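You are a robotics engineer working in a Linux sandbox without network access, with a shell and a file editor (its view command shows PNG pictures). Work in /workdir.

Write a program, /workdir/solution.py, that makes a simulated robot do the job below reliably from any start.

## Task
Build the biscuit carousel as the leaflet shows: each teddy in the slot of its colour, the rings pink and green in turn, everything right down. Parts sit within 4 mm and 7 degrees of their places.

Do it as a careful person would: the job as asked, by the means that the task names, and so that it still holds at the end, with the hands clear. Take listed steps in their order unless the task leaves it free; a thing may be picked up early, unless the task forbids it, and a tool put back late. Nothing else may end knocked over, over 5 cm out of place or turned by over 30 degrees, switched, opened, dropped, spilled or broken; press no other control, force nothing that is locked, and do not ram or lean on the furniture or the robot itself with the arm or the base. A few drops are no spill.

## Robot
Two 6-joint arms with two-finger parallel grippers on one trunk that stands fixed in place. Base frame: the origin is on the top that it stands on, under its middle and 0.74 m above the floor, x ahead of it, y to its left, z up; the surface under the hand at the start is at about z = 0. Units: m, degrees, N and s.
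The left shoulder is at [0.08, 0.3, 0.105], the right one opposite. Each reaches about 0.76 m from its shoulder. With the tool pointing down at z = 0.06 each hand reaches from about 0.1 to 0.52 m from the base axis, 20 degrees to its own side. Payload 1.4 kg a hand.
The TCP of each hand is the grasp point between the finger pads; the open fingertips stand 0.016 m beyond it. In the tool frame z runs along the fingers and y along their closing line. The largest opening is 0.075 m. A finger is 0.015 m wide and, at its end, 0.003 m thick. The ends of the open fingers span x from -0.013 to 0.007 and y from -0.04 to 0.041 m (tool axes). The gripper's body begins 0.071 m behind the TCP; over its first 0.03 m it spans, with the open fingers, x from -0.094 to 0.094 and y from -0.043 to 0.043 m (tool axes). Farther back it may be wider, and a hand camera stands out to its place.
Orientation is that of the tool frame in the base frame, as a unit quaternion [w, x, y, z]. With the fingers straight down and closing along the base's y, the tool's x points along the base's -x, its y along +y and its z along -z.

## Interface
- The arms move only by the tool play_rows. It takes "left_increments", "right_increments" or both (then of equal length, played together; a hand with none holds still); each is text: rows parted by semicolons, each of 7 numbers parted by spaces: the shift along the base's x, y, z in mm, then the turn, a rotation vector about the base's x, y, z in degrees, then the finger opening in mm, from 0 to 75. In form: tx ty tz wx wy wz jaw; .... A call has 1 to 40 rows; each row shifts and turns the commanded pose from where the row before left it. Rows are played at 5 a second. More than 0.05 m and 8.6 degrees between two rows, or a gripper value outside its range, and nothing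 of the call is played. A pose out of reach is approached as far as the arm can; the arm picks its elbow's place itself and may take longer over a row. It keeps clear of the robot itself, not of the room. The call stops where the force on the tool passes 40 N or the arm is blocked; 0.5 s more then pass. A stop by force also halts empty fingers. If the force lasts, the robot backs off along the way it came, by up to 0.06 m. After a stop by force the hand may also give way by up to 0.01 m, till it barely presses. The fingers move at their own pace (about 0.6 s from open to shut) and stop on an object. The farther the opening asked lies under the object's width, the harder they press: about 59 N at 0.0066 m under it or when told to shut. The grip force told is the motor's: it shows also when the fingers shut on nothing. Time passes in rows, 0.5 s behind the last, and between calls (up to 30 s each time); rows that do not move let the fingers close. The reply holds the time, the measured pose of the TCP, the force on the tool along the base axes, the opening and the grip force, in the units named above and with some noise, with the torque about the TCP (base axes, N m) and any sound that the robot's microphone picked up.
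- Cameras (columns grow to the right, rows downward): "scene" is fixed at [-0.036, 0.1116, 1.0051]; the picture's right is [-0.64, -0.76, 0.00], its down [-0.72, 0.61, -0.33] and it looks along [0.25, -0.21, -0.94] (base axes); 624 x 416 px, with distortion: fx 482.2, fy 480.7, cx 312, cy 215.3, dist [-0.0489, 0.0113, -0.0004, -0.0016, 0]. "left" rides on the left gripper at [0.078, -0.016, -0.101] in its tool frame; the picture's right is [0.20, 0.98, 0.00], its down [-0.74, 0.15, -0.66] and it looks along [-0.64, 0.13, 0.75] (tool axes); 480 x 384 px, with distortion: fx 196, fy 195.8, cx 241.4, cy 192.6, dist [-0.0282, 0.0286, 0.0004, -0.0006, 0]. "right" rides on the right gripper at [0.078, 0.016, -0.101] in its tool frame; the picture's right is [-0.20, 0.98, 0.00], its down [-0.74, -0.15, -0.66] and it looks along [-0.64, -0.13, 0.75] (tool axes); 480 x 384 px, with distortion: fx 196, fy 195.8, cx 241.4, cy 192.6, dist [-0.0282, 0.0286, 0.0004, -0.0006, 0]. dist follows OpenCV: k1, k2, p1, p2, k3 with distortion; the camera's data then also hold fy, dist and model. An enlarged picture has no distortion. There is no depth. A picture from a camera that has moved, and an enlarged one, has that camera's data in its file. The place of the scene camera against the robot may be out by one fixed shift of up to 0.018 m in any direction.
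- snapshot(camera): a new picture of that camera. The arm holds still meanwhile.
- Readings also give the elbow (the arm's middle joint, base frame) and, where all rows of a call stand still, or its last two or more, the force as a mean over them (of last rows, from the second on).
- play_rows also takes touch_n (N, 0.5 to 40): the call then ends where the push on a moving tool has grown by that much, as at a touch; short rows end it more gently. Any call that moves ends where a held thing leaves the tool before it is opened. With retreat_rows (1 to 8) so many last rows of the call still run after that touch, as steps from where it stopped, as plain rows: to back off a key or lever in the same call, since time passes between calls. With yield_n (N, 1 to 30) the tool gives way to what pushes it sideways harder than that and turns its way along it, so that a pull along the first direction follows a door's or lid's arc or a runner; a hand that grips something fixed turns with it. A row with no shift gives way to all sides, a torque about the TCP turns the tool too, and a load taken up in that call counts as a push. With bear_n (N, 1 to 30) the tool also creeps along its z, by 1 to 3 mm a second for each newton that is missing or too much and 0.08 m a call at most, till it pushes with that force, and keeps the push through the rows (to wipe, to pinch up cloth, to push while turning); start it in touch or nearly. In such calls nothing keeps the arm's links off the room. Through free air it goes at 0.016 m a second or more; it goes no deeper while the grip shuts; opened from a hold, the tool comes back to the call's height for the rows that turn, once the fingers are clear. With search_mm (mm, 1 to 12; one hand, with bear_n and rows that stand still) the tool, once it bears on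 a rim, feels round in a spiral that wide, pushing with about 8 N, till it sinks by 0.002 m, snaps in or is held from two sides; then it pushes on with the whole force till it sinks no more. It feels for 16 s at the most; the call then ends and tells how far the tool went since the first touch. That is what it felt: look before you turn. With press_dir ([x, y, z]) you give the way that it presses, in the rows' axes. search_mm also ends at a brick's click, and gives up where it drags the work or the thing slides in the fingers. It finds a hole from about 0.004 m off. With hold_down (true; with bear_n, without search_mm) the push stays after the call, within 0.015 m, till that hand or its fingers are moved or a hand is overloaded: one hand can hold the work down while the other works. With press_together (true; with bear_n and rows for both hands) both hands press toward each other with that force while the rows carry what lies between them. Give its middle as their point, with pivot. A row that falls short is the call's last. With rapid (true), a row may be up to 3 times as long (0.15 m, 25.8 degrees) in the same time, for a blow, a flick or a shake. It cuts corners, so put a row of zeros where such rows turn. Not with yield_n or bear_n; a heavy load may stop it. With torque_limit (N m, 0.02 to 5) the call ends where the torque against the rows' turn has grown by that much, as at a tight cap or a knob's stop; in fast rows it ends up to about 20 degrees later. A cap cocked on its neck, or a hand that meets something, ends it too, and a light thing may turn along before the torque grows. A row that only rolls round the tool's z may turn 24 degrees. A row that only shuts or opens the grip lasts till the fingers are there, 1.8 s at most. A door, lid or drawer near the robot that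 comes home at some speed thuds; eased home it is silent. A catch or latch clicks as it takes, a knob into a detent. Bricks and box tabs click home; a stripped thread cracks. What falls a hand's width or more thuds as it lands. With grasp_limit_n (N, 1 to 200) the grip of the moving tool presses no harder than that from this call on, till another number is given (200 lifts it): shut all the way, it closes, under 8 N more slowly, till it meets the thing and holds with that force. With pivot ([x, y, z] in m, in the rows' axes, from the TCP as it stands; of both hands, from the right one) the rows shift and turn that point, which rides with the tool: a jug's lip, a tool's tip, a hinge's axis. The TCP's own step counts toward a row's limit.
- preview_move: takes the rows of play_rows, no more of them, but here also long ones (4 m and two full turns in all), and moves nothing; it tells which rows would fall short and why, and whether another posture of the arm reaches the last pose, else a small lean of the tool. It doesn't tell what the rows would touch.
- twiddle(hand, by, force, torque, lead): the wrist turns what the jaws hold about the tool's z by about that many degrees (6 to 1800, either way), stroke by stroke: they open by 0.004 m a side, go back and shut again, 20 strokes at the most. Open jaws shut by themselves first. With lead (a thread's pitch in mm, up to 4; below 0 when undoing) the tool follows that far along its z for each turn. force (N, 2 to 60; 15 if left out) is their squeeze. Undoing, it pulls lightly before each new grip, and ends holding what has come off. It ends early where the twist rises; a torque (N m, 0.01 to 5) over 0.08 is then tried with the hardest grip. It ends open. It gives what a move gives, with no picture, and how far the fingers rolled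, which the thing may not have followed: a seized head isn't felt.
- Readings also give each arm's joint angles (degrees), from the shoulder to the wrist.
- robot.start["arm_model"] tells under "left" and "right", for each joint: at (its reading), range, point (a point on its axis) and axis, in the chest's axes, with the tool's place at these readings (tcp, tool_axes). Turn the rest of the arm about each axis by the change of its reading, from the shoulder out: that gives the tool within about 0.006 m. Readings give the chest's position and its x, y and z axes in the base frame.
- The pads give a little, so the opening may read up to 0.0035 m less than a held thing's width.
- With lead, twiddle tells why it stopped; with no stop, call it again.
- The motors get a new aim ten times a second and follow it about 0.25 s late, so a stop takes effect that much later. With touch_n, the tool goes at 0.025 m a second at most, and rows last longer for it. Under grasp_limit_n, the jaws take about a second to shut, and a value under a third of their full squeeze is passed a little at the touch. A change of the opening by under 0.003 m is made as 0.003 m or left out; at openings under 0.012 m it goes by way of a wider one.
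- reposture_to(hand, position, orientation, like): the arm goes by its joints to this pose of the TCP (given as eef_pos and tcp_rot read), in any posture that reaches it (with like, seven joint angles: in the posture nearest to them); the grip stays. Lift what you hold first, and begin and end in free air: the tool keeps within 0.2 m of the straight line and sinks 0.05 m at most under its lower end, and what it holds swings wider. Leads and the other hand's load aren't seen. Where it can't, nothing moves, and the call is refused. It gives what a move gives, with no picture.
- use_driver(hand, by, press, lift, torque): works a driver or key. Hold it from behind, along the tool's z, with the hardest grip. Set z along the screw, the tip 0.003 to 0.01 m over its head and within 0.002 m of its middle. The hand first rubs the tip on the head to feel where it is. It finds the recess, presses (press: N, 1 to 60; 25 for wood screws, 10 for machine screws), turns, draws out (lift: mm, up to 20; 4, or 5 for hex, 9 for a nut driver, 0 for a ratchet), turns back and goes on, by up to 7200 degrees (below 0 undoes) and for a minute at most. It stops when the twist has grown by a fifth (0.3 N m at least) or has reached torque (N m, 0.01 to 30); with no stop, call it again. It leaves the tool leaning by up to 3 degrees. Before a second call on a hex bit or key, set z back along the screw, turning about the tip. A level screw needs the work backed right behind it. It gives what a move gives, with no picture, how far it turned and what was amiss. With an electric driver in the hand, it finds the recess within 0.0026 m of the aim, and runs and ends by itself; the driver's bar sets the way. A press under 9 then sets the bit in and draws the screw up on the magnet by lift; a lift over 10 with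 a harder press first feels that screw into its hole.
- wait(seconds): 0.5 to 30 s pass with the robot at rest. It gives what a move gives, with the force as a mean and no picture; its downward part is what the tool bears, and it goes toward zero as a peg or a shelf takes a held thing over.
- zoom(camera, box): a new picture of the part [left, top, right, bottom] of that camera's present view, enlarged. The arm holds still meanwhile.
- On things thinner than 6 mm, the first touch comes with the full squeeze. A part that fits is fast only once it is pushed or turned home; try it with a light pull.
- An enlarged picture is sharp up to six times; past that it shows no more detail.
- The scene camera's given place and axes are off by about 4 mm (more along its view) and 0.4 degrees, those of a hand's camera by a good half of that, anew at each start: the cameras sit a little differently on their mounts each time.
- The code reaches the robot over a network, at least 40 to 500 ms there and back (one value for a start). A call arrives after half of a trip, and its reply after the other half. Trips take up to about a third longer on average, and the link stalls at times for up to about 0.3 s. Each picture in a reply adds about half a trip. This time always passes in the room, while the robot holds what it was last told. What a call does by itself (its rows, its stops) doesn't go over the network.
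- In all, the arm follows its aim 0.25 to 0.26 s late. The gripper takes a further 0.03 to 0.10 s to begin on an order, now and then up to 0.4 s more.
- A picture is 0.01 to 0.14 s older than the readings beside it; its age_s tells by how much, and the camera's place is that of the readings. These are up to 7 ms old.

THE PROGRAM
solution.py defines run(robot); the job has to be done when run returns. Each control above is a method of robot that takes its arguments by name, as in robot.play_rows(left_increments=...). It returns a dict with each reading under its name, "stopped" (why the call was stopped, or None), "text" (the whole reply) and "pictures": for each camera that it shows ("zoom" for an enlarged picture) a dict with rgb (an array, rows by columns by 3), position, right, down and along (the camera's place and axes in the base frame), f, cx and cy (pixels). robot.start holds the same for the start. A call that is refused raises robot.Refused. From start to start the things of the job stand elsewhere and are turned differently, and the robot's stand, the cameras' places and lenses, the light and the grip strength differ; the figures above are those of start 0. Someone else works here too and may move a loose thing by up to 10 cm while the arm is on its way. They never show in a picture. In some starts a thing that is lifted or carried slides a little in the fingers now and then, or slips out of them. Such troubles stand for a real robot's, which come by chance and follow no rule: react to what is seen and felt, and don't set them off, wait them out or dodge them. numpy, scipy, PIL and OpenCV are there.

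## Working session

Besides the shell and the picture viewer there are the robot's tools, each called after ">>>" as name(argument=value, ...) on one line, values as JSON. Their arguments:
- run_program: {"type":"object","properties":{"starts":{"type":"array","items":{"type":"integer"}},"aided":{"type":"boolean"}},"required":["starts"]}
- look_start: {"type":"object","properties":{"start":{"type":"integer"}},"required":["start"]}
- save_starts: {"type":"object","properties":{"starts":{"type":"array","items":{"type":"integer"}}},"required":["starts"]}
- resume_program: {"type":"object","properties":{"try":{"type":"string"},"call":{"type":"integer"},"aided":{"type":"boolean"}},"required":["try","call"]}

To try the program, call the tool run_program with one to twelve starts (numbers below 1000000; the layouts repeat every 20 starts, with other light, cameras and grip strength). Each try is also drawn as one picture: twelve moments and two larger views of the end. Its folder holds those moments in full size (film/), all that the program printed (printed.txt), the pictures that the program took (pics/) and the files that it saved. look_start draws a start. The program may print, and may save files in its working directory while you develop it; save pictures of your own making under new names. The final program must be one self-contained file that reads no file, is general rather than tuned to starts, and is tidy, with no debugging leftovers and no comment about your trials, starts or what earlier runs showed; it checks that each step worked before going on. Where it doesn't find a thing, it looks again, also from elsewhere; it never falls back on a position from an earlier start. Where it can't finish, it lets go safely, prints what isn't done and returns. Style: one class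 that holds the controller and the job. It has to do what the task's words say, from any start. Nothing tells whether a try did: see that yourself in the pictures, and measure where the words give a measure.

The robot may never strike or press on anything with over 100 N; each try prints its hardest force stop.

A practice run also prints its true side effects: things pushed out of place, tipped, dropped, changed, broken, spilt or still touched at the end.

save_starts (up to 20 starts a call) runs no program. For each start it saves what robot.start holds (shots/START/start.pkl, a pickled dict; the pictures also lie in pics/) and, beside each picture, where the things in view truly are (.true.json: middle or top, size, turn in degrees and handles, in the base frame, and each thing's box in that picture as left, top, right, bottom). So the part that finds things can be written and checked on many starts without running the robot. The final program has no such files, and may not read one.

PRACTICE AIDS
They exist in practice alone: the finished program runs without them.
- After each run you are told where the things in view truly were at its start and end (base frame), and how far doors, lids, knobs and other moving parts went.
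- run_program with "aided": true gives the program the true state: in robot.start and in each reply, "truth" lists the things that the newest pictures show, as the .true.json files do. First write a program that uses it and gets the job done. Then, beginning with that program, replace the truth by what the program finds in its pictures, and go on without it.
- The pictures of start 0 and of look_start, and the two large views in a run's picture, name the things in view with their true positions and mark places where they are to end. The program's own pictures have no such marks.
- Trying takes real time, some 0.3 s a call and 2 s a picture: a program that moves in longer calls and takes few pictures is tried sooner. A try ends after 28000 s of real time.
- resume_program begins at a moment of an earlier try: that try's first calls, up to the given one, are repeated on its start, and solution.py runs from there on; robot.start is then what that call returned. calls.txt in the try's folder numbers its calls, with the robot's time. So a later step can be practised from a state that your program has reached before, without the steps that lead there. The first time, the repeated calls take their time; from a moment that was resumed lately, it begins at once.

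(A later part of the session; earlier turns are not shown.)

```bash
cd /workdir; sed -n 505,986p src/e_job.py
```

```text
    @staticmethod
    def awkwardness(arm, tool, width, rise, obstacles):
        """How tight a tool pose and the way straight up from it are for the arm; infinite if they can't be had."""
        tools = [shift(z=height) @ tool for height in np.linspace(0, rise, int(rise / 25) + 2)]
        joints, opening = arm.joints_for(tool), round(width + SPARE)
        turning = min(room_to_turn(joints), room_to_turn(arm.joints_for(tools[-1])))
        if (turning < 4 or apply(tool, arm.mount[:3, 3])[2] < 32
                or apply(tool, gripper_points(opening))[:, 2].min() < 1.5):
            return np.inf
        cramped = -min(arm.room_from_itself(tool), arm.room_from_itself(tools[-1]), 0)
        room = min(arm.clearance(each, opening, obstacles) for each in tools)
        strain = abs(joints[4:]) @ (1, 0.6) + (length(tool[:3, 3] - arm.foot) / 420) ** 3
        tightness = 30 / (np.clip(room, 1.5, 25) + 1) + 8 * max(1.5 - room, 0)
        failures = sum((apart(tool, failed) < (130, 12)).all() for failed in arm.failed_at)
        cost = tightness + 30 / (turning + 2) + strain + cramped + 4 * failures
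        return cost if room > -3 and cramped < 25 else np.inf

    @staticmethod
    def grasps(kind, tilts):
        """Grips, each with the tool poses in a part's frame that it allows."""
        for grip, tilt in product(kind.grips, tilts):
            tips = 7 * np.cos(np.radians(tilt)) + 6 * abs(np.sin(np.radians(tilt)))
            for bearing in grip.bearings:
                yield grip, shift(z=max(grip.height, grip.floor + tips + 2.5)) @ pointing(bearing, tilt) @ inverse(PAD)

    @staticmethod
    def approach_height(part, grasp):
        """How far above its grasp the fingers are well clear of a part."""
        return max(LIFT, part.heights.max() - (part.pose @ grasp)[2, 3] + 35)

    def pickup(self, arm, part, grip, grasp, obstacles):
        """The cost of taking a part by a grasp, and that grasp: lifted if the fingertips would reach under the part."""
        tool, points = part.pose @ grasp, gripper_points(round(grip.width + SPARE))
        lift = max(part.heights.min() + 1.6 - apply(tool, points[points[:, 2] > 10])[:, 2].min(), 0) * part.astray
        grasp = inverse(part.pose) @ shift(z=lift) @ tool
        cost = self.awkwardness(arm, part.on_top @ grasp, grip.width, self.approach_height(part, grasp), obstacles)
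        return cost + 25 * abs(tool[2, 1]) * (lift > 0), grasp

    def delivery(self, arm, seat, grasp, width, obstacles):
        """The easiest way to seat a part held by a grasp: its cost, the tool's pose and the fall that is left."""
        tools = [seat.pose @ spun @ grasp for spun in KINDS[seat.kind].turns]
        shorts, rise = (0, 8, 16, 24) if seat.depth > 50 else (0,), seat.depth + HOVER
        return min(((self.awkwardness(arm, shift(z=short) @ self.base.pose @ tool, width, rise - short, obstacles)
                     + short / 2, tool, short) for tool, short in product(tools, shorts)), key=first)

    def plans(self, seat, parts=None):
        """Each arm's easiest way to bring a fitting part to a seat, the better one first. A part that lies on the
        carousel goes before the others, as it may be in their way."""
        kind, best = KINDS[seat.kind], []
        parts = parts or list(filter(seat.takes, self.loose))
        parts = [part for part in parts if length((part.centre - self.base.foot)[:2]) < 100] or parts
        tilts = TILTS + FLAT_TILTS * any(part.astray for part in parts)
        for arm in [arm for arm in self.arms if arm.load] or self.arms:
            around, plans = {part: self.obstacles(arm, part, [], -100) for part in [None, *parts]}, []
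            if arm.load:
                cost, *delivery = self.delivery(arm, seat, inverse(arm.load_pose), arm.width, around[None])
                plans.append(Plan(cost, arm, arm.load, seat, arm.grip, inverse(arm.load_pose), *delivery))
            for grip, grasp in [] if arm.load else self.grasps(kind, tilts):
                placing, *delivery = self.delivery(arm, seat, grasp, grip.width, around[None])
                placing += grip.penalty + abs(angle(grasp[:3, 2], -Z) - 20) / 30
                for part, spun in product(parts, kind.turns if placing < np.inf else []):
                    picking, taken = self.pickup(arm, part, grip, spun @ grasp, around[part])
                    plans.append(Plan(picking + placing, arm, part, seat, grip, taken, *delivery))
            best += sorted(plans, key=lambda plan: plan.cost)[:1]
        return sorted((plan for plan in best if plan.cost < np.inf), key=lambda plan: plan.cost)

    def cost_from(self, seat, part, frame):
        """What it would cost to bring a part to a seat if it lay in another pose."""
        actual, part.pose = part.pose, frame
        plans = self.plans(seat, [part])
        part.pose = actual
        return plans[0].cost if plans else np.inf

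    def handy_spots(self, seats, part):
        """Free spots on the table where a fallen part would lie well for the way to one of these seats."""
        others = Obstacles([*self.stand, *(thing for thing in self.things() if thing is not part)])
        places = [part.centre[:2], *product((170, 240), self.base.foot[1] + np.arange(-160, 321, 120))]
        for place, yaw in product(places, range(0, 360, 30)):
            spot = shift(*place) @ turn(Z, yaw) @ turn(X, max(KINDS[part.kind].falls)) @ pose(-part.shape.centre)
            spot = replace(part, pose=spot).on_top
            if (others.distances(apply(spot, part.shape.surface(8))).min() > 25
                    and any(self.cost_from(seat, part, spot) < HARD for seat in seats)):
                yield shift(z=8) @ spot

    def anchor(self, seat):
        """What a seat is sighted by, and that thing's place on the base."""
        thing = seat.on.part if seat.on else self.base
        return thing, inverse(self.base.pose) @ thing.pose

    def watching_posts(self, plan):
        """The poses from which the free hand best sees the part go in, across the carrying hand's own sight."""
        arm, watcher = plan.arm, self.other(plan.arm)
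        seated = self.base.pose @ plan.delivery
        hovering = shift(z=plan.seat.depth + HOVER) @ seated
        held = Thing(plan.part.kind, plan.part.colour, hovering @ inverse(plan.grasp))
        anchor, bodies = self.anchor(plan.seat)[0], arm.bodies(hovering, plan.grip.width)
        stations = hovering, seated, shift(z=LIFT) @ plan.part.pose @ plan.grasp
        obstacles = self.obstacles(watcher, others=[body for tool in stations for body in arm.bodies(tool, WIDEST)])
        target = (held.centre + anchor.centre) / 2
        sights = [(tool, target - apply(tool, watcher.mount[:3, 3])) for tool in (
            watcher.tool, *self.viewpoints(watcher, target, (290, 370, 460, 560), (22, 35, 50), sides=(0, -25, 25)))]
        hopes = [((0.4 + abs(unit(sight) @ hovering[:3, 1])) / (900 + length(sight)) * (1 if k else 1.25), tool)
                 for k, (tool, sight) in enumerate(sights)]
        posts = [(0, None)] * 3
        for worth, tool in sorted(hopes, key=first, reverse=True):
            if worth > posts[-1][0] and watcher.clearance(tool, WIDEST, obstacles) > 20:
                camera = watcher.camera_at(tool)
                scene = [held, *self.things(), *bodies, *watcher.bodies(tool, WIDEST)]
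                for thing in (held, anchor):
                    worth *= len(camera.edges(thing, scene, 60)[0]) / max(len(camera.edges(thing, (), 60)[0]), 35)
                posts = sorted([*posts, (worth, tool)], key=first, reverse=True)[:3]
        return [tool for _, tool in posts if tool is not None]

    def take_post(self, watcher, posts):
        for post in posts:
            if length(post[:3, 3] - watcher.tool[:3, 3]) < 10 or self.try_travel(watcher, post):
                return post
        return None

    # ------------------------------------------------------------ handling

    def home_in(self, arm, goal, point, tolerance, speed=8):
        """Glides to a pose, and again while a point of the tool is further beside its place than the tolerance."""
        for _ in range(4):
            self.glide(arm, goal, speed)
            miss = apply(arm.tool, point) - apply(goal, point)
            if length(miss * (1, 1, 0.25)) < tolerance:
                break

    def ready_fingers(self, arm, opening):
        """Sets empty fingers to an opening, away from anything that they could touch meanwhile."""
        if abs(arm.width - opening) > 2:
            obstacles = self.obstacles(arm, others=[], floor=-100)
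            room = min(arm.clearance(arm.tool, each, obstacles) for each in np.linspace(arm.width, opening, 4))
            if room < 12 and not self.park(arm):
                raise Trouble(f'the {arm.name} hand cannot get clear')
            self.set_fingers(arm, opening)

    def grip(self, arm, grip):
        """Shuts the fingers gently. They move by 3 mm at the least, which would crush the frailest parts, so those
        are felt for in rounds that gain 1 mm each. A round's last step asks for less than the fingers will make of
        it, or they would press on after the touch."""
        if grip.squeeze > FRAIL:
            return self.set_fingers(arm, 0, grip.squeeze)
        self.set_fingers(arm, grip.width + 1.9)
        for step in (6, -4, -2.3) * 8:
            if step > 0 and (arm.squeeze > grip.squeeze or arm.width < grip.width - 4):
                break
            with suppress(Trouble):  # the robot may take the short release for a loss
                self.set_fingers(arm, arm.width + step)

    @staticmethod
    def check_hold(arm):
        if not arm.holds:
            raise Trouble(f'the {arm.load} is not in the fingers')

    def go_beside(self, arm, part, above):
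        """Goes near a pose above a part, but turned round the part to see it from another side."""
        obstacles, pivot = self.obstacles(arm, others=[]), pose(part.centre)
        tools = [(self.awkwardness(arm, tool, arm.width, 0, obstacles) - abs(yaw) / 8 + rise / 20, tool)
                 for yaw, rise in product((-40, -30, -20, 20, 30, 40), (0, 25, 50))
                 for tool in [shift(z=rise) @ pivot @ turn(Z, yaw) @ inverse(pivot) @ above]
                 if arm.clearance(tool, arm.width, obstacles) > MARGIN]
        cost, tool = min([(np.inf, None), *tools], key=first)
        return cost < 20 and self.try_travel(arm, tool)

    def pick(self, plan):
        arm, part, period = plan.arm, plan.part, KINDS[plan.part.kind].period
        planned, hold, rise = part.pose, apply(plan.grasp, PAD[:3, 3]), self.approach_height(part, plan.grasp)

        def measure(aside):
            view = self.look(arm, (part.centre + apply(part.pose, hold)) / 2, min(part.shape.radius + 22, 85))
            self.locate(part, view, aside)
            return view

        def grasp(height):
            return shift(z=height) @ aligned(part.pose, planned, period) @ plan.grasp

        self.ready_fingers(arm, plan.grip.width + SPARE)
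        aside = [measure([])] if self.go_beside(arm, part, grasp(rise)) else []
        self.travel(arm, grasp(rise))
        measure(aside)
        self.glide(arm, grasp(rise - 8))
        self.glide(arm, grasp(HOVER))
        measure(aside)
        self.home_in(arm, grasp(0), PAD[:3, 3], 1.5, speed=5)
        self.grip(arm, plan.grip)
        arm.taken_from = aligned(part.pose, planned, period)
        arm.load, arm.grip, arm.load_pose = part, plan.grip, inverse(arm.tool) @ arm.taken_from
        arm.load_pose[1, 3] -= apply(arm.load_pose, hold)[1]
        self.check_hold(arm)
        clear = apply(self.base.pose @ plan.seat.pose, (plan.seat.depth + HOVER) * Z) - part.foot
        self.glide(arm, shift(z=max(LIFT, clear[2] * (length(clear[:2]) < 15))) @ arm.tool)
        self.check_hold(arm)

    def let_go(self, arm, rise):
        """Opens the fingers and takes them up, and a little toward the arm where its reach ends."""
        self.set_fingers(arm, arm.grip.width + SPARE)
        arm.load = None
        goals = [pose(rise * Z + back * arm.inward(arm.tool)) @ arm.tool for back in (0, 5, 10, 15)]
        with suppress(Trouble):
            self.glide(arm, max(goals, key=lambda goal: min(room_to_turn(arm.joints_for(goal)), 5)))

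    def put_back(self, arm):
        goal = arm.taken_from @ inverse(arm.load_pose)
        self.travel(arm, shift(z=LIFT) @ goal)
        self.home_in(arm, shift(z=RACK_TOP - 3) @ goal, arm.load_pose[:3, 3], 1, 4)
        self.lower(arm, goal, (12, 6, 1.5))
        self.let_go(arm, LIFT)

    def sight(self, seat, part, arm):
        """Measures a part and what it goes on from both hands; gives the base's frame and the part's share of edges."""
        anchor, place = self.anchor(seat)
        corners = np.concatenate([apply(thing.pose, thing.shape.triangles[thing.shape.paints > 0, 0])
                                  for thing in (part, anchor)])
        centre = (corners.min(0) + corners.max(0)) / 2
        views = [self.look(each, centre, length(corners - centre).max()) for each in (arm, self.other(arm))]
        seen = Thing(anchor.kind, anchor.colour, anchor.pose)
        others = [thing for thing in self.things() if thing is not anchor and thing is not part]
        views[1].pose = registered(views[1], seen, [part, *others])
        doubts = [Freedom(seen, pose(seen.centre), spread(4, 4, 3, 1, 1, 1.5)),
                  Freedom(views[1], pose(centre), spread(3, 3, 3, 0.5, 0.5, 0.5))]
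        if part.colour == 'pale':  # its faint outline would go astray while the rest is still settling
            fit(views, [seen], doubts, [part, *others], (7, 4, 2.5))
        (leeway, wobble), pad, guess = KINDS[part.kind].wobble, arm.tool @ PAD, part.pose
        if len(views[1].edges(part, [seen, *others, *views[1].robot], 60)[0]) <= 10:
            leeway = 0.3  # a hand's own camera is a poor judge of how far off its load is

        def settle(start, reaches):
            part.pose = start
            freedom = (Freedom(part, pad @ turn(Y, -38), spread(3, 1, leeway, wobble * 0.7, wobble, wobble * 0.7))
                       if part is arm.load else Freedom(part, pose(part.centre), spread(4, 4, 4, *[wobble] * 3)))
            result = fit(views, [part, seen], [freedom, *doubts], others, reaches)
            return result.share(part), result.share(seen), part.pose, seen.pose

        best = settle(part.pose, (7, 4, 2.5, 1.2, 0.8))
        if part is arm.load and best[0] < 0.72:
            start = slid(views, part, pad, 8 * wobble, [seen, *others])
            if (apart(start @ pose(part.shape.centre), part.pose @ pose(part.shape.centre)) > (2.5, 4)).any():
                best = max(best, settle(start, (2.5, 1.2, 0.8)), key=lambda item: item[0] + 0.03 * (item is best))
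        share, anchor_share, part.pose, seen.pose = best
        if part.kind == 'pole':
            part.pose = screwed(views, part, guess, [seen, *others], part is arm.load)
        if anchor_share < 0.4:
            self.base_in_doubt = True
            raise Trouble(f'the {anchor.kind} is not where it was')
        frame = seen.pose @ inverse(place)
        if length(frame[:2, 3] - self.base.foot[:2]) > 5 or angle(frame[:3, 0], self.base.pose[:3, 0]) > 5:
            self.move_base(frame)
        return frame, share

    def aim(self, plan):
        """The tool pose that puts the held part in its seat, as the cameras see both now."""
        arm, part = plan.arm, plan.part
        self.check_hold(arm)
        frame, share = self.sight(plan.seat, part, arm)
        if share < 0.25:
            raise Trouble(f'the {part} is not to be seen in the fingers')
        arm.load_pose = inverse(arm.tool) @ part.pose
        like = frame @ plan.delivery @ arm.load_pose
        return aligned(frame @ plan.seat.pose, like, KINDS[part.kind].period) @ inverse(arm.load_pose)

    def lower(self, arm, goal, heights, give=7):
        """Lowers the load by stages, until the soft arm has given way by so much. Where the load rubs, the arm
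        swerves, so the next stage leans against that."""
        foot, lean = arm.load_pose[:3, 3], np.zeros(2)
        for height in heights:
            self.glide(arm, shift(*lean, height) @ goal, 4, in_touch=True)
            miss = apply(arm.tool, foot) - apply(shift(z=height) @ goal, foot)
            if miss[2] > give:
                break
            lean = lean - 0.8 * miss[:2] if miss[2] > 2 else lean / 2

    def insert(self, plan, attempt):
        """Lowers the held part into its seat, and tells whether it is seen to be down. Later attempts are aimed a
        little aside, and push a little harder."""
        arm, depth, nudge = plan.arm, plan.seat.depth, self.random.normal(0, min(attempt, 1.5), 2)
        goal = self.aim(plan)
        if (apart(goal, self.base.pose @ plan.delivery) > (14, 10)).any():
            raise Trouble(f'the {plan.part} lies otherwise in the fingers than planned')
        self.glide(arm, shift(z=depth + 7) @ goal, 4)
        goal = shift(*nudge + 0.4 * arm.inward(goal)[:2]) @ self.aim(plan)
        self.home_in(arm, shift(z=depth + 4) @ goal, arm.load_pose[:3, 3], 1, 3)
        heights = [*np.arange(depth - 3, max(plan.short + 1, depth - 20), -4.5), plan.short - 1.5]
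        self.lower(arm, goal, heights, give=7 + 2 * attempt)
        goal = self.aim(plan)
        off = plan.part.foot - apply(goal, arm.load_pose[:3, 3])
        return off[2] < plan.short + min(0.35 * depth, 7) and length(off[:2]) < 6

    def place(self, plan):
        """Puts the held part in and lets go. One that slips out on the way down may have gone in all the same.
        A frail one gets a single attempt, because it tips in its light grip when it misses."""
        arm, part, seat = plan.arm, plan.part, plan.seat
        hovering = seat.pose[2, 3] + seat.depth + HOVER
        try:
            for attempt in range(1 if plan.grip.squeeze < FRAIL else 4):
                if self.insert(plan, attempt):
                    break
                self.glide(arm, shift(z=hovering - part.foot[2]) @ arm.tool, in_touch=True)
            else:
                raise Trouble(f'the {part} does not go in')
        except Trouble:
            if arm.holds:
                raise
        part.astray = True
        self.let_go(arm, hovering + 15 - part.foot[2])

    def inspect(self, seat, part, arm):
        """Takes a part that was let go as seated if the hands see it so, from where they are or from elsewhere."""
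        period, middle = KINDS[part.kind].period, pose(part.shape.centre)
        for attempt in range(3):
            if attempt:
                with suppress(Trouble):
                    self.go_and_look(part.centre, 100, [(arm, self.other(arm))[attempt - 1]])
            seated = part.pose = aligned(self.base.pose @ seat.pose, part.pose, period)
            frame, share = self.sight(seat, part, arm)
            off = apart(aligned(frame @ seat.pose, part.pose, period) @ middle, part.pose @ middle)
            if share > 0.4 and (off < TOLERANCE).all():
                self.loose.remove(part)
                seat.part, part.pose = part, aligned(self.base.pose @ seat.pose, seated, period)
                return
        if share < 0.4:
            self.lose(part)
        raise Trouble(f'the {part} does not sit in its seat')

    def ordered(self, step):
        """A step's seats, those far from the robot first."""
        return sorted(step, key=lambda seat: -apply(self.base.pose, seat.pose[:3, 3])[0])

    def carry(self, plans):
        """Carries out the best plan that the free hand can watch, and returns it."""
        plan, posts = next(((plan, posts) for plan in plans if (posts := self.watching_posts(plan))), (plans[0], []))
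        arm, watcher = plan.arm, self.other(plan.arm)
        self.ready_fingers(watcher, WIDEST)
        post = self.take_post(watcher, posts)
        try:
            if not arm.load:
                self.pick(plan)
            self.travel(arm, shift(z=plan.seat.depth + HOVER) @ self.base.pose @ plan.delivery)
            self.take_post(watcher, posts if post is None else [post, *posts])
            self.place(plan)
        except Trouble:
            arm.failed_at.append(self.base.pose @ plan.delivery if arm.load else plan.part.pose @ plan.grasp)
            raise
        return plan

    def relay(self, seat, cost):
        """Puts a part down where it is handier, if that costs less: a teddy in another slot, a ring where an earlier
        one lay, a fallen part on the table again. Tells whether it did."""
        def easier(stages):
            return sorted((plan for stage in stages for plan in self.plans(stage) if plan.cost < cost - 5),
                          key=lambda plan: plan.cost)

        def is_free(spot, room):
            return Obstacles(self.painted(self.base)).distances(spot[None, :3, 3])[0] > room

        slots = [replace(slot, colour=seat.colour) for slot in self.seats
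                 if slot.kind == seat.kind == 'teddy' and slot is not seat and is_free(self.base.pose @ slot.pose, 20)]
        if plans := easier(slots):
            return bool(self.carry(plans))
        spots = [spot for spot in self.vacated if seat.kind == 'ring' and is_free(spot, 30)]
        for part in filter(seat.takes, self.loose):
            spots += islice(self.handy_spots([seat, *slots], part), 8 * part.lying)
        for plan in easier(Seat(seat.kind, seat.colour, inverse(self.base.pose) @ spot, RACK_TOP) for spot in spots):
            if not plan.arm.load:
                self.pick(plan)
            plan.arm.taken_from = self.base.pose @ plan.delivery @ inverse(plan.grasp)
            self.put_back(plan.arm)
            return True
        return False

    def fill(self, seat):
        for part in filter(seat.takes, self.loose):
            if part.kind == 'pole' and part.lying:
                part.pose = min(part.pose, part.pose @ END_FOR_END, key=lambda frame: self.cost_from(seat, part, frame))
        plans = self.plans(seat)
        for _ in range(2):
            cost = plans[0].cost if plans else np.inf
            if cost < HARD or not self.relay(seat, cost):
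                break
            plans = self.plans(seat)
        if not plans:
            self.empty_hands()
            for part in list(filter(seat.takes, self.loose)):
                self.lose(part)
            raise Trouble(f'no arm can bring a {seat} to its seat')
        plan = self.carry(plans)
        self.inspect(seat, plan.part, plan.arm)
        if seat.kind == 'ring' and plan.arm.taken_from[2, 2] > 0.999 and plan.arm.taken_from[2, 3] < 14:
            self.vacated.append(plan.arm.taken_from)

    def complete(self, seat):
        for arm in self.arms:
            arm.failed_at.clear()
        for _ in range(8):
            try:
                if self.base_in_doubt:
                    self.find_base_again()
                if not seat.part:
                    self.survey(seat)
                    self.fill(seat)
                return
            except Trouble as trouble:
                print(f'Trying again: {trouble}.')
                self.recover()
        raise Trouble(f'the {seat} could not be placed')

    def empty_hands(self):
        for arm in self.arms:
            if arm.load:
                self.put_back(arm)

    def recover(self):
        """Takes both hands up into free air and out of the way; a frail part is put back to be gripped anew."""
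        for arm in self.arms:
            if arm.load and not arm.holds:
                self.lose(arm.load)
                arm.load = None
            with suppress(Trouble):
                if not arm.load:
                    self.set_fingers(arm, min(arm.width + 6, WIDEST))
                self.lift_clear(arm)
        for arm in self.arms:
            with suppress(Trouble):
                if arm.load and arm.grip.squeeze < FRAIL and not arm.load.astray:
                    self.put_back(arm)
                if not arm.load:
                    self.park(arm)

    def lift_clear(self, arm):
        for _ in range(7):
            higher = shift(z=20) @ arm.tool
            if (arm.clearance(arm.tool, arm.width, self.obstacles(arm, others=[], floor=60), arm.load_points()) > 8
                    or room_to_turn(arm.joints_for(higher)) < 1):
                break
            self.glide(arm, higher, in_touch=True)

    def rise(self):
        for arm in self.arms:
            self.glide(arm, pose(arm.tool[:3, 3] + (-5, 0, 50)) @ pointing(0, 15), speed=15)
            self.follow(arm, [arm.joints_for(self.tucked(arm, 0))])

    def build(self):
        try:
            self.rise()
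            self.calibrate()
            for step in self.steps:
                for seat in self.ordered(step):
                    self.complete(seat)
        except Trouble as trouble:
            print(f'Stopping: {trouble}.')
            with suppress(Trouble):
                self.empty_hands()
        for arm in self.arms:
            with suppress(Trouble):
                self.park(arm)
        undone = [str(seat) for seat in self.seats if not seat.part]
        print(f'Not in place: {", ".join(undone)}.' if undone else 'The carousel is built.')


def eased(count):
    """Shares of a way for so many rows, slow at both ends."""
    return (1 - np.cos(np.arange(1, count + 1) * np.pi / count)) / 2


def cheapest_way(costs, blocked):
    """The nodes from node 0 to node 1 that cost least without the blocked legs; empty if there is no way."""
    for leg in blocked:
        costs[leg] = 0
    previous, way = dijkstra(costs, indices=1, return_predecessors=True)[1], [0]
    while way[-1] > 1 or len(way) == 1:
        way.append(previous[way[-1]])
    return way if way[-1] == 1 else []


def rows_between(arm, start, end):
    step = to_twist(inverse(arm.tool_at(start)) @ arm.tool_at(end))
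    return max(length(step[:3]) / 25, np.degrees(max(length(step[3:]), abs(end - start).max())) / 4.5)


def run(robot):
    CarouselBuilder(robot).build()
```

```bash
cd /workdir; cat harness.py | head -c 7000; cat full_dev.py; ls runs/045_start62; cut -c1-170 runs/045_start62/dev.txt | sed -n '1,200p' | grep -n "" | tail -n +40 | head -60
```

```text
"""dev harness: logs robot calls and views"""
import sys, pickle, time, traceback, glob, numpy as np, cv2
import carousel as C, dv
from carousel import *
from dv import show
class Logged:
    def __init__(s,robot): s.r=robot; s.start=robot.start; s.Refused=robot.Refused; s.log=[]; s.t=0; s.n=0; s.truth=None; s.last={}
    def __getattr__(s,name):
        f=getattr(s.r,name)
        def g(**kw):
            r=f(**kw); s.n+=1; s.t=r.get('time_s',s.t); s.truth=r.get('truth',s.truth)
            if name!='zoom': s.last=r
            if r.get('stopped'): print('   STOPPED',r['stopped'])
            for line in r['text'].split('\n'):
                if 'sound' in line.lower() or 'heard' in line.lower(): print('   SOUND',line[:200])
            for k in r:
                if 'reach' in k and name=='play_rows': print('   SHORT',k,r[k])
            s.log.append(dict(name=name,kw=kw,r={k:v for k,v in r.items() if k!='pictures'})); return r
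        return g
def brief(ts): return [(t.kind,t.colour,t.pose.copy()) for t in ts if t.kind not in('fixture','arm')]
class Dev(C.CarouselBuilder):
    def __init__(s,robot,resume=None):
        if resume:
            st=pickle.load(open(glob.glob('/workdir/runs/%s*/state_%d.pkl'%resume)[0],'rb')); start=st.pop('start0'); s.__dict__.update(st); s.robot=Logged(robot); s.robot.n=resume[1]; s.robot.start=start
            for t in s.things():
                if t.kind!='fixture': t.shape=shape_of(t.kind,t.colour)
            s.__dict__.setdefault('vacated',[]); s.__dict__.setdefault('stand',[fixture(shift(), drum(58, 0, 1000)), *(fixture(pose(a.foot), drum(55, 0, 145)) for a in s.arms)])
            for a in s.arms: a.__dict__.setdefault('failed_at',[]); a.__dict__.setdefault('casts',[dv.WH.get((glob.glob('/workdir/runs/%s*'%resume[0])[0].split('/')[-1],a.name),np.array(DECK_WHITE))/DECK_WHITE]); a.__dict__.setdefault('grasp_limit',200); a.__dict__.setdefault('grip',None); a.__dict__.setdefault('taken_from',None)
            for a,b in zip(s.seats,[x for y in leaflet_steps() for x in y]): a.pose,a.depth=b.pose,b.depth
        else: super().__init__(Logged(robot))
        s.views=[]; s.moves=[]; s.t0=time.time(); s.tag=''
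        fit0=C.fit
        def fit(views,things,freedoms,others=(),*a,**k):
            r=fit0(views,things,freedoms,others,*a,**k); s.lastfit=(views,things,others,r); s.fits=getattr(s,'fits',[])[-3:]+[r]; return r
        C.fit=fit
    def say(s,*a): print('[%d t%.0f]'%(s.robot.n,s.robot.t),*a,flush=True)
    def checkpoint(s):
        st={k:v for k,v in s.__dict__.items() if k not in('robot','views','moves','lastfit','fits')}; st['start0']=s.robot.start
        pickle.dump(st,open('state_%d.pkl'%s.robot.n,'wb')); s.say('checkpoint')
    def play(s,arm,path,in_touch=False):
        q0=arm.joints; l0=arm.solve(arm.command)-q0
        try: super().play(arm,path,in_touch)
        finally: s.moves.append(dict(n=s.robot.n,arm=arm.name,q0=q0,l0=l0,path=np.array(path),q=arm.joints,touch=in_touch))
    def glide(s,arm,goal,speed=8,in_touch=False):
        a=arm.tool; super().glide(arm,goal,speed,in_touch)
        if arm.load and speed<8: print('     %s%s miss'%('T' if in_touch else 'g',(goal[:3,3]-a[:3,3]).round(1)),(apply(arm.tool,arm.load_pose[:3,3])-apply(goal,arm.load_pose[:3,3])).round(1),'Fz',s.robot.last[arm.name+'_force'][2],'sq',arm.squeeze)
    def look(s,arm,centre,radius):
        view=super().look(arm,centre,radius)
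        view.rec=dict(n=s.robot.n,arm=arm.name,tag=s.tag,pose=view.pose,f=view.focal,c=view.middle,rgb=cv2.imencode('.png',view.rgb)[1],joints=arm.joints,slack=arm.slack,centre=centre,radius=radius,
            cast=arm.cast,errors=arm.errors,tools=[(a.tool,a.width) for a in s.arms],things=brief(s.things()),racks=[(r.pose,r.shape.blocks[0]) for r in s.racks],truth=s.robot.truth)
        s.views.append(view.rec); return view
    def true(s,thing):
        T=[t for t in s.robot.truth or [] if thing.kind in t['name']]
        if not T: return ''
        t=min(T,key=lambda t:length(np.array(t['centre'])*1000-thing.centre)); return 'TRUE %s yaw %s tilt %s'%(np.array(t['centre'])*1000,t['yaw'],t['tilt'])
    def locate(s,part,view,aside=()):
        was=part.pose; s.best=0
        try: super().locate(part,view,aside)
        finally:
            s.say(' locate v%d'%(len(s.views)-1),part.kind,'like %.2f'%s.best,part.centre.round(1),'moved',show(inverse(was)@part.pose),s.true(part)); view.rec['fitted']=(view.pose,brief([part]))
    def settle_part(s,*a):
        r=super().settle_part(*a); s.best=max(getattr(s,'best',0),r); a[0].likes=getattr(a[0],'likes',[])+[round(r,2)]
        if len(a[0].likes)==2: s.checked=getattr(s,'checked',[])+[a[0]]; a[1].rec['fitted']=(a[1].pose,brief([a[0]]))
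        return r
    def err(s,p):
        import lay
        T=[np.array(t['centre'])*1000 for v in s.views[-1:]+s.views[:40] for t in v['truth'] or [] if p.kind in t['name']]
        return min([length(t-p.centre) for t in T]+[999])
    def take_stock(s,arm,view,*a):
        n=len(s.loose); k=len(s.views)-1; s.checked=[]; super().take_stock(arm,view,*a); view.rec['fitted']=(view.pose,brief(s.loose[n:]))
        s.say('stock v%d'%k,*['%s%s %s %s e%.0f;'%('' if p in s.loose else 'NO ',p.kind,' '.join(map(str,p.likes)),p.foot[:2].round(),s.err(p)) for p in s.checked])
    def calibrate(s):
        super().calibrate(); s.say('CAL',show(s.base.pose),s.true(s.base),*['\n   %s %s'%(np.degrees(a.errors[:6]).round(1),(a.errors[16:19].round(),a.cast.round(2))) for a in s.arms])
    def move_base(s,f):
        s.say('MOVEBASE',show(inverse(s.base.pose)@f),s.true(s.base)); super().move_base(f)
    def sight(s,seat,part,arm):
        was=part.pose; r=None; s.fits=[]; s.lastfit=None; k=len(s.views); held=part is arm.load
        try: r=super().sight(seat,part,arm); return r
        finally:
          if s.lastfit:
            views,things,others,res=s.lastfit; F=arm.tool@PAD if part is arm.load else pose(part.centre)
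            for v in views: v.rec['fitted']=(v.pose,brief(things))
            s.views[k].update(held=held,was=was,seat=s.seats.index(seat) if seat in s.seats else -1,count=len(s.views)-k)
            s.say(' sight v%d'%(len(s.views)-2),part.kind,*['%.2f/%d %.2f/%d;'%(q.share(things[0]),q.expected[things[0]],q.share(things[1]),q.expected[things[1]]) for q in s.fits if things[0] in q.agreed],'part',show(inverse(F)@part.pose@inverse(was)@F),'base',r and show(inverse(s.base.pose)@r[0]),s.true(part))
    def grip(s,arm,*a):
        n=s.robot.n; super().grip(arm,*a); s.say(' held width %.1f force %s steps %d'%(arm.width,arm.squeeze,s.robot.n-n))
    def watching_posts(s,p):
        r=super().watching_posts(p); s.say('PLAN',p.seat,p.arm.name,'cost %.0f tilt %.0f width %d short %d posts %d'%(p.cost,angle(p.grasp[:3,2],-Z),p.grip.width,p.short,len(r))); s.tag=str(p.seat); return r
    def aim(s,p):
        g=super().aim(p); s.say('   above',(apply(p.arm.tool,p.arm.load_pose[:3,3])-apply(g,p.arm.load_pose[:3,3])).round(1)); return g
    def coimport sys; sys.path.insert(0,'/workdir')
from harness import *
def run(robot): main(robot,lambda d:d.build())
calls.txt
dev.txt
film
film.png
log.pkl
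pics
printed.txt
solution.py
state_48.pkl
state_99.pkl
40:Trying again: the base is not to be found.
41:[195 t421] RECOVER [('left', 'None', 0.0, 74.9), ('right', 'pink ring', 7.7, 41.0)]
42:Trying again: the base is not to be found.
43:[209 t438] RECOVER [('left', 'None', 0.0, 74.9), ('right', 'pink ring', 8.2, 41.0)]
44:[211 t440] FAILED pink ring the pink ring could not be placed
45:Stopping: the pink ring could not be placed.
46:     g[  1.    2.5 -20.4] miss [-1.9  1.  -1.5] Fz 1.0 sq 8.4
47:     g[ 1.9 -1.   1.5] miss [-1.5 -0.2 -1.7] Fz -0.4 sq 7.9
48:     g[1.4 0.2 1.7] miss [1.9 0.6 1. ] Fz -1.1 sq 8.2
49:     g[-1.9 -0.7 -1. ] miss [1.4 1.2 0.7] Fz -1.1 sq 8.5
50:     T[-1.4 -1.2 -9.6] miss [-1.7 -2.2 -3.2] Fz 2.3 sq 8.5
51:     T[ 1.6  2.2 -2.9] miss [-0.3 -1.2 -0.9] Fz 1.2 sq 7.9
52:     T[ 0.3  1.1 -3.6] miss [-1.   0.7 -0.6] Fz 0.7 sq 8.3
53:Not in place: pink ring, green ring, pink ring, green ring, pink ring, purple teddy, yellow teddy, pink teddy, green teddy, red pole, red pole, red pole, red pole, pink r
54:[223 t461] real 744 s
```

```bash
cd /workdir; cut -c1-210 runs/045_start62/dev.txt | sed -n '1,34p'; sed -n 96,135p runs/045_start62/calls.txt | cut -c1-140; cat harness.py | tail -c 2500
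```

```text
[0 t0] MENU 7 {}
[48 t163] CAL [ 352.  -261.1    0.     0.     0.    -2.6] TRUE [ 352. -260.   65.] yaw -92.0 tilt 0 
   [ 0.1  0.5 -0.1  2.4  0.4 -1.2] (array([13.,  3.,  1.]), array([0.99, 1.  , 0.99])) 
   [ 0.2  0.4  0.2 -0.   1.2 -0.8] (array([ 5.,  1., -1.]), array([1.02, 1.  , 0.97]))
[48 t163] checkpoint
[60 t169] stock v19 teddy 0.75 0.86 [403. -94.] e3; teddy 0.76 0.84 [404.  27.] e3; teddy 0.82 0.89 [404. -33.] e4; teddy 0.67 0.82 [405.  89.] e4; ring 0.9 1.0 [343.  90.] e1; ring 0.9 0.99 [333.  -3.] e1; pol
[66 t181] stock v30 roof 0.93 0.93 [ 369. -504.] e999; meringue 1.0 1.0 [ 243. -481.] e1; meringue 0.92 0.93 [ 244. -580.] e3; meringue 0.85 0.97 [ 244. -531.] e1;
[70 t188] stock v35 ring 0.8 0.97 [223. -63.] e99; ring 0.72 0.98 [ 310. -106.] e2;
[73 t192] stock v38 meringue 0.94 1.0 [ 241. -431.] e2;
[75 t197] stock v40
[78 t204] stock v41
[80 t209] stock v42
[84 t215] stock v43 NO ring 0.82 0.32 [188.  89.] e153; NO ring 0.53 0.51 [183.  74.] e161;
[87 t226] stock v46
[90 t238] stock v47
[93 t252] stock v48
[95 t254] stock v49
[97 t258] stock v50
[99 t265] stock v51
[99 t265] checkpoint
[99 t265] PLAN pink ring right cost 14 tilt 45 width 41 short 8 posts 3
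Trying again: the right arm did not get where it was sent.
[102 t283] RECOVER [('left', 'None', 0.0, 74.9), ('right', 'None', 0.0, 53.8)]
[107 t298] PLAN pink ring right cost 14 tilt 45 width 41 short 8 posts 3
[111 t317]  locate v52 ring like 0.88 [ 310.3 -103.5   15.2] moved [ 0.6  2.5 -1.4  0.5 -0.1 -0. ] TRUE [ 311. -104.   16.] yaw -86.0 tilt 0
[113 t320]  locate v53 ring like 0.87 [ 311.2 -104.3   15.6] moved [ 0.9 -0.8  0.4 -0.   0.1 -0. ] TRUE [ 311. -104.   16.] yaw -86.0 tilt 0
[116 t323]  locate v54 ring like 0.83 [ 311.1 -104.2   15.7] moved [-0.1  0.1  0.1 -0.1 -0.3  0. ] TRUE [ 311. -104.   16.] yaw -86.0 tilt 0
[121 t330]  held width 41.0 force 11.4 steps 1
[125 t335]  sight v55 ring 0.88/269 0.02/271; part [-0.7  0.2  0.2 -0.1  0.3  0.2] base None TRUE [ 346. -262.  150.] yaw -89.0 tilt 1
Trying again: the base is not where it was.
[125 t335] RECOVER [('left', 'None', 0.1, 74.9), ('right', 'pink ring', 8.2, 41.0)]
Trying again: the base is not to be found.
[139 t357] RECOVER [('left', 'None', 0.1, 74.9), ('right', 'pink ring', 8.3, 41.0)]
Trying again: the base is not to be found.
96 257.9 s play_rows
97 258.0 s zoom
98 264.8 s play_rows
99 264.9 s zoom
100 275.4 s play_rows
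101 276.5 s play_rows
102 282.8 s play_rows
103 283.5 s play_rows
104 284.3 s play_rows
105 285.7 s play_rows
106 292.1 s play_rows
107 298.3 s play_rows
108 309.5 s play_rows
109 310.6 s play_rows
110 316.7 s play_rows
111 316.7 s zoom
112 319.7 s play_rows
113 319.8 s zoom
114 321.4 s play_rows
115 323.0 s play_rows
116 323.1 s zoom
117 324.6 s play_rows
118 325.8 s play_rows
119 326.8 s play_rows
120 327.8 s play_rows
121 329.5 s play_rows
122 331.5 s play_rows
123 335.1 s play_rows
124 335.1 s zoom
125 335.5 s zoom
126 336.6 s play_rows
127 343.3 s play_rows
128 346.4 s play_rows
129 346.4 s zoom
130 348.1 s play_rows
131 348.2 s zoom
132 350.6 s play_rows
133 350.6 s zoom
134 352.2 s play_rows
135 352.3 s zoom
s,things,others,res=s.lastfit; F=arm.tool@PAD if part is arm.load else pose(part.centre)
            for v in views: v.rec['fitted']=(v.pose,brief(things))
            s.views[k].update(held=held,was=was,seat=s.seats.index(seat) if seat in s.seats else -1,count=len(s.views)-k)
            s.say(' sight v%d'%(len(s.views)-2),part.kind,*['%.2f/%d %.2f/%d;'%(q.share(things[0]),q.expected[things[0]],q.share(things[1]),q.expected[things[1]]) for q in s.fits if things[0] in q.agreed],'part',show(inverse(F)@part.pose@inverse(was)@F),'base',r and show(inverse(s.base.pose)@r[0]),s.true(part))
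    def grip(s,arm,*a):
        n=s.robot.n; super().grip(arm,*a); s.say(' held width %.1f force %s steps %d'%(arm.width,arm.squeeze,s.robot.n-n))
    def watching_posts(s,p):
        r=super().watching_posts(p); s.say('PLAN',p.seat,p.arm.name,'cost %.0f tilt %.0f width %d short %d posts %d'%(p.cost,angle(p.grasp[:3,2],-Z),p.grip.width,p.short,len(r))); s.tag=str(p.seat); return r
    def aim(s,p):
        g=super().aim(p); s.say('   above',(apply(p.arm.tool,p.arm.load_pose[:3,3])-apply(g,p.arm.load_pose[:3,3])).round(1)); return g
    def complete(s,seat):
        s.checkpoint(); super().complete(seat)
    def survey(s,seat):
        n=s.robot.n; super().survey(seat)
        if s.robot.n>n+10: s.checkpoint()
    def recover(s):
        s.say('RECOVER',[(a.name,str(a.load),a.squeeze,round(a.width,1)) for a in s.arms]); super().recover()
    def inspect(s,*a):
        ap=C.apart
        def apart(a,b):
            r=ap(a,b)
            if sys._getframe(1).f_code.co_name=='inspect': s.say(' INSPECT',np.round(r,1))
            return r
        C.apart=apart
        try: return super().inspect(*a)
        finally: C.apart=ap
    def save(s): pickle.dump(dict(start=s.robot.start,log=s.robot.log,views=s.views,moves=s.moves,errors=[a.errors for a in s.arms]),open('log.pkl','wb'))
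_init=C.View.__init__
def init(self,picture,*a,**k): _init(self,picture,*a,**k); self.rgb=np.clip(picture['rgb']+0.5,0,255).astype(np.uint8)
C.View.__init__=init
def main(robot,f,resume=None,cls=Dev):
    import sys,contextlib
    with open('dev.txt','w') as out, contextlib.redirect_stdout(out):
        d=cls(robot,resume)
        try: f(d)
        except Exception: print(traceback.format_exc()[-1500:])
        finally: d.say('real %.0f s'%(time.time()-d.t0)); d.save()
    print('placed',sum(bool(s.part) for s in d.seats),'retries',open('dev.txt').read().count('Trying again'),'real %.0f'%(time.time()-d.t0))
```

View /workdir/runs/045_start62/film.png

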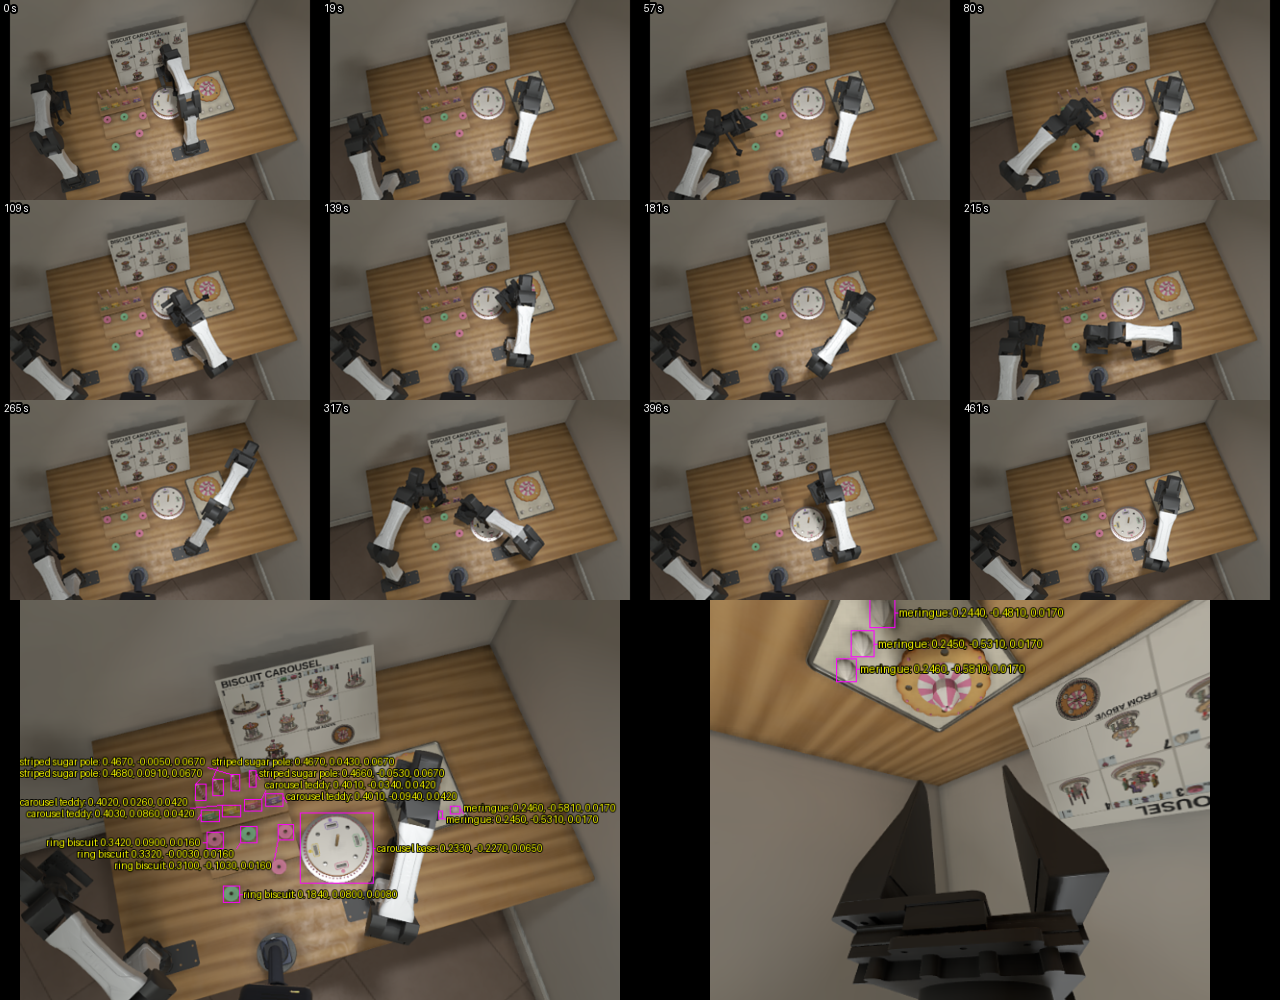

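```bash
cd /workdir; cat t49.py | head -30; cat src/d_arm.py
```

```text
import pickle,sys,time
from carousel import *
import carousel as C
def state(run,n):
    st=pickle.load(open(f'runs/{run}/state_{n}.pkl','rb')); d=object.__new__(C.CarouselBuilder); d.__dict__.update(st); return d
if __name__=='__main__':
    d=state('044_start49',686)
    seat=[s for s in d.seats if s.kind=='teddy' and s.colour=='yellow'][0]
    print([ (str(s),bool(s.part)) for s in d.seats if s.kind=='teddy'], d.base.foot, [v[:3,3].round() for v in d.vacated])
    part=Thing('teddy','yellow',np.eye(4),astray=True); d.loose.append(part)
    for a in d.arms: a.failed_at.clear()
    for xy in [(272,-15),(200,100),(220,20)]:
        out=[]
        for yaw in range(0,360,30):
            part.pose=shift(*xy)@turn(Z,yaw)@turn(X,90)@pose(-part.shape.centre); part.pose=shift(z=1)@part.on_top
            t=time.time(); p=d.plans(seat); out.append('%d:%s'%(heading(part.pose[:3,2]),'/'.join('%s%.0f(%d)'%(q.arm.name[0],q.cost,angle(q.grasp[:3,2],-Z)) for q in p)))
        print(xy,*out,'%.1fs'%(time.time()-t))
    for a in d.arms:
        print(a.name,[(round(angle(g[:3,2],-Z)),round(d.delivery(a,seat,g,grip.width,d.obstacles(a,None,[],-100))[0],0)) for grip,g in d.grasps(KINDS['teddy'],TILTS+FLAT_TILTS) if grip.width==36])
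# ---------------------------------------------------------------- arms

LINKS = (shift(), shift(20, 0, 105), shift(0, 0, 264), shift(-60, 0, 245), shift(0, 0, 74), shift())
AXES = np.array([Z, Y, Y, Y, X, Z])
FLANGE = shift(44, 0, 166.3)
LOWEST, HIGHEST = np.radians([(-140, -80, 24, -86, -80, -116), (140, 110, 160, 86, 80, 116)])
DEAD_BAND, SHOULDER_DRAG = np.radians([0.22, 0.1, 0.6, 0.48, 0.42, 0.34]), np.radians(0.5) / 300
BACKLASH = np.radians(0.17)
# An arm's errors: its joints' offsets, the sag of four of them, its camera's mounting and its foot's.
USUAL_ERRORS = np.r_[np.zeros(6), np.radians([2, 2.5, 0, 5]) / 1000, np.zeros(6), spread(0, 0, 0, 0, -1, 0)]
ERROR_SPREAD = np.r_[np.radians([0.7, 0.7, 1, 2.5, 2, 3]), np.radians([1, 1.5, 1.5, 2.5]) / 1000,
                     spread(2, 2, 2, 0.25, 0.25, 0.25), spread(12, 8, 5, 0.25, 0.3, 0.01)]
WIDEST, NO_LIMIT = 75, 200
PAD = shift(z=9)
PALM = np.array([(-97, -43, -92), (8, 43, -62)])
FINGER = ((16, -5, 6, 3), (0, -15, 7, 6), (-20, -33, 8, 13), (-35, -49, 9, 20), (-48, -93, 10, 24), (-71, -93, 10, 27))


@lru_cache(None)
def gripper_shape(opening):
    """The gripper in the tool frame; a finger is given by height, back, front and thickness."""
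    pieces = [hull([(x, side * (opening / 2 + y), z) for z, back, front, thick in FINGER[k:k + 2]
                    for x in (back, front) for y in (0, thick)]) for side in (1, -1) for k in range(len(FINGER) - 1)]
    pieces += [box(*PALM.T), box((-95, -14), (-30, 30), (-166, -92))]
    return Shape(pieces, [(-15, 0, -10, 25, opening / 2 + 16, 26, 0), (-43, 0, -64, 54, opening / 2 + 27, 28, 0),
                          (-54, 0, -129, 41, 30, 37, 10), (45, 0, -103, 48, 30, 15, 10)])


@lru_cache(None)
def gripper_points(opening):
    points = gripper_shape(opening).surface(7)
    coarse = np.unique(points // 14, axis=0, return_index=True)[1]
    return np.r_[points[points[:, 2] > -40], points[coarse][points[coarse, 2] <= -40]]


@lru_cache(None)
def limb_shape(extent):
    return Shape([loft(circle(8), [(0, -30), (36, -30), (36, extent + 30), (0, extent + 30)], 'plain')],
                 [drum(38, -35, extent + 35)])


def picture_pose(picture):
    left, _, right = np.linalg.svd(np.c_[picture['right'], picture['down'], picture['along']])
    return pose(np.array(picture['position']) * 1000, left @ right)


class Arm:
    """One arm's geometry, its last readings, and the errors that lie between those and the truth."""

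    def __init__(self, name, start):
        self.name, self.foot = name, np.array([60, 300 if name == 'left' else -300, 0])
        self.errors = USUAL_ERRORS
        self.reading, self.joints, self.slack = None, None, 0
        self.width, self.squeeze = WIDEST, 0
        self.opening, self.grasp_limit = WIDEST, NO_LIMIT
        self.load = self.load_pose = self.grip = self.taken_from = None
        self.failed_at, self.casts = [], [np.ones(3)]
        self.update(start)
        self.command, self.home = self.reading, self.joints
        self.lens = start['pictures'][name]
        self.mount = inverse(self.reading) @ picture_pose(self.lens)

    def update(self, reply):
        w, x, y, z = reply[self.name + '_tcp_rot']
        self.width, self.squeeze = reply[self.name + '_gripper_width'] * 1000, reply[self.name + '_grasp_force']
        self.read(pose(np.array(reply[self.name + '_eef_pos']) * 1000, Rotation.from_quat([x, y, z, w]).as_matrix()))

    def read(self, reading):
        joints = self.solve(reading)
        if self.joints is not None:
            self.slack = np.clip(self.slack - joints[0] + self.joints[0], -BACKLASH, BACKLASH)
        self.reading, self.joints = reading, joints
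        if self.load:
            self.load.pose = self.tool @ self.load_pose

    def frames(self, joints):
        frame, result = pose(self.foot), []
        for link, axis, joint in zip(LINKS, AXES, joints):
            frame = frame @ link @ pose(rotation=spin(axis * joint))
            result.append(frame)
        return np.array(result + [frame @ FLANGE])

    def tool_at(self, joints):
        return self.frames(joints)[-1]

    def solve(self, tool):
        """The joints for a tool pose; out of reach, the elbow comes out straight."""
        wrist = apply(tool, -FLANGE[:3, 3]) - self.foot
        swing = np.arctan2(wrist[1], wrist[0])
        axes = spin(-swing * Z) @ tool[:3, :3]
        pitch = np.arctan2(axes[0, 2], axes[2, 2]) % (2 * np.pi)
        out, up = np.hypot(*wrist[:2]) - 20 - 74 * np.sin(pitch), wrist[2] - 105 - 74 * np.cos(pitch)
        upper, fore = 264, np.hypot(60, 245)
        bend = np.arccos(np.clip((out ** 2 + up ** 2 - upper ** 2 - fore ** 2) / (2 * upper * fore), -1, 1))
        shoulder = np.arctan2(out, up) - np.arctan2(fore * np.sin(bend), upper + fore * np.cos(bend))
        elbow = bend + np.arctan2(60, 245)
        return np.array([swing, shoulder, elbow, pitch - shoulder - elbow,
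                         -np.arcsin(np.clip(axes[1, 2], -1, 1)), np.arctan2(axes[1, 0], axes[1, 1])])

    def levers(self, joints):
        """The arm of the hand's weight about each joint."""
        frames = self.frames(joints)
        moments = np.cross(apply(frames[-1], (-44, 0, -110)) - frames[:6, :3, 3], -Z)
        return np.einsum('ij,ijk,ik->i', moments, frames[:6, :3, :3], AXES)

    def dead_band(self, joints):
        """How far friction lets each joint trail its command."""
        return DEAD_BAND + np.eye(6)[1] * SHOULDER_DRAG * abs(self.levers(joints))

    def deviation(self, joints, errors):
        """True joint angles less their readings: offsets, and sag under the hand's weight."""
        return errors[:6] + np.r_[0, errors[6:10], 0] * self.levers(joints)

    def footing(self, errors):
        return pose(self.foot) @ from_twist(errors[16:]) @ pose(-self.foot)

    def true_tool(self, joints, slack=0, errors=None):
        errors = self.errors if errors is None else errors
        return self.footing(errors) @ self.tool_at(joints + self.deviation(joints, errors) + np.eye(6)[0] * slack)

    def joints_for(self, tool):
        """The readings at which the tool truly has this pose."""
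        true = self.solve(inverse(self.footing(self.errors)) @ tool)
        return true - self.deviation(true - self.deviation(true, self.errors), self.errors)

    @property
    def tool(self):
        return self.true_tool(self.joints, self.slack)

    def inward(self, tool):
        """The level direction from a tool pose to the arm's foot."""
        return unit((self.foot - tool[:3, 3]) * (1, 1, 0))

    @property
    def cast(self):
        return np.median(self.casts, 0)

    def camera_at(self, tool, robot=()):
        return Camera(tool @ self.mount @ from_twist(self.errors[10:16]), self.lens['f'],
                      (self.lens['cx'], self.lens['cy']), self.lens['rgb'].shape[1::-1], robot)

    def bodies(self, tool, opening):
        """The gripper and the limbs as things, for a tool pose."""
        frames = self.frames(self.solve(tool))
        limbs = ((frames[1], 264), (frames[2] @ turn(Y, -13.8), 252), (frames[3], 74))
        return [Thing('arm', 'plain', tool, gripper_shape(round(opening))),
                *(Thing('arm', 'plain', frame, limb_shape(extent)) for frame, extent in limbs)]

    @property
    def holds(self):
        return self.squeeze > 0.8 and abs(self.width - self.grip.width) < 4 + self.grip.width / 20

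    def load_points(self):
        return apply(self.load_pose, self.load.shape.surface(8)) if self.load else None

    def room_from_itself(self, tool):
        """How much nearer to its own upper arm the hand may come before the robot is apt to refuse."""
        shoulder, elbow = self.frames(self.solve(tool))[1:3, :3, 3]
        column = apply(inverse(tool), np.r_[np.linspace(self.foot, shoulder, 5), np.linspace(shoulder, elbow, 12)])
        return min(cdist(column, gripper_points(WIDEST)).min() - 72, length(column - self.mount[:3, 3]).min() - 84)

    def clearance(self, tool, opening, obstacles, load=None):
        """The least distance from the hand, the forearm and the load's points (tool frame) to an obstacle."""
        frames = self.frames(self.solve(tool))
        limbs = np.r_[np.linspace(frames[2, :3, 3], frames[3, :3, 3], 7), frames[4:5, :3, 3]]
        camera = apply(tool, np.linspace(self.mount[:3, 3], (0, 0, -112), 5))
        points = gripper_points(round(opening))
        points = apply(tool, points if load is None else np.r_[points, load])
        radii = np.r_[np.full(len(limbs), 40), 18, np.full(4, 10), np.zeros(len(points))]
        spikes = abs(apply(inverse(tool), obstacles.spikes) - PALM.mean(0)) - np.ptp(PALM, axis=0) / 2
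        return np.r_[obstacles.distances(np.r_[limbs, camera, points]) - radii,
                     outside(outside(spikes[:, 0], spikes[:, 1]), spikes[:, 2]) - 2].min()


def room_to_turn(joints):
    """Degrees from the nearest joint limit, or from where the wrist comes too near the axis of the arm's swing."""
    out = 20 + (264, 252, 74) @ np.sin(np.cumsum(joints[1:4]) - np.radians((0, 13.8, 0)))
    return np.degrees(min((joints - LOWEST).min(), (HIGHEST - joints).min(), (out - 60) / 250))
```

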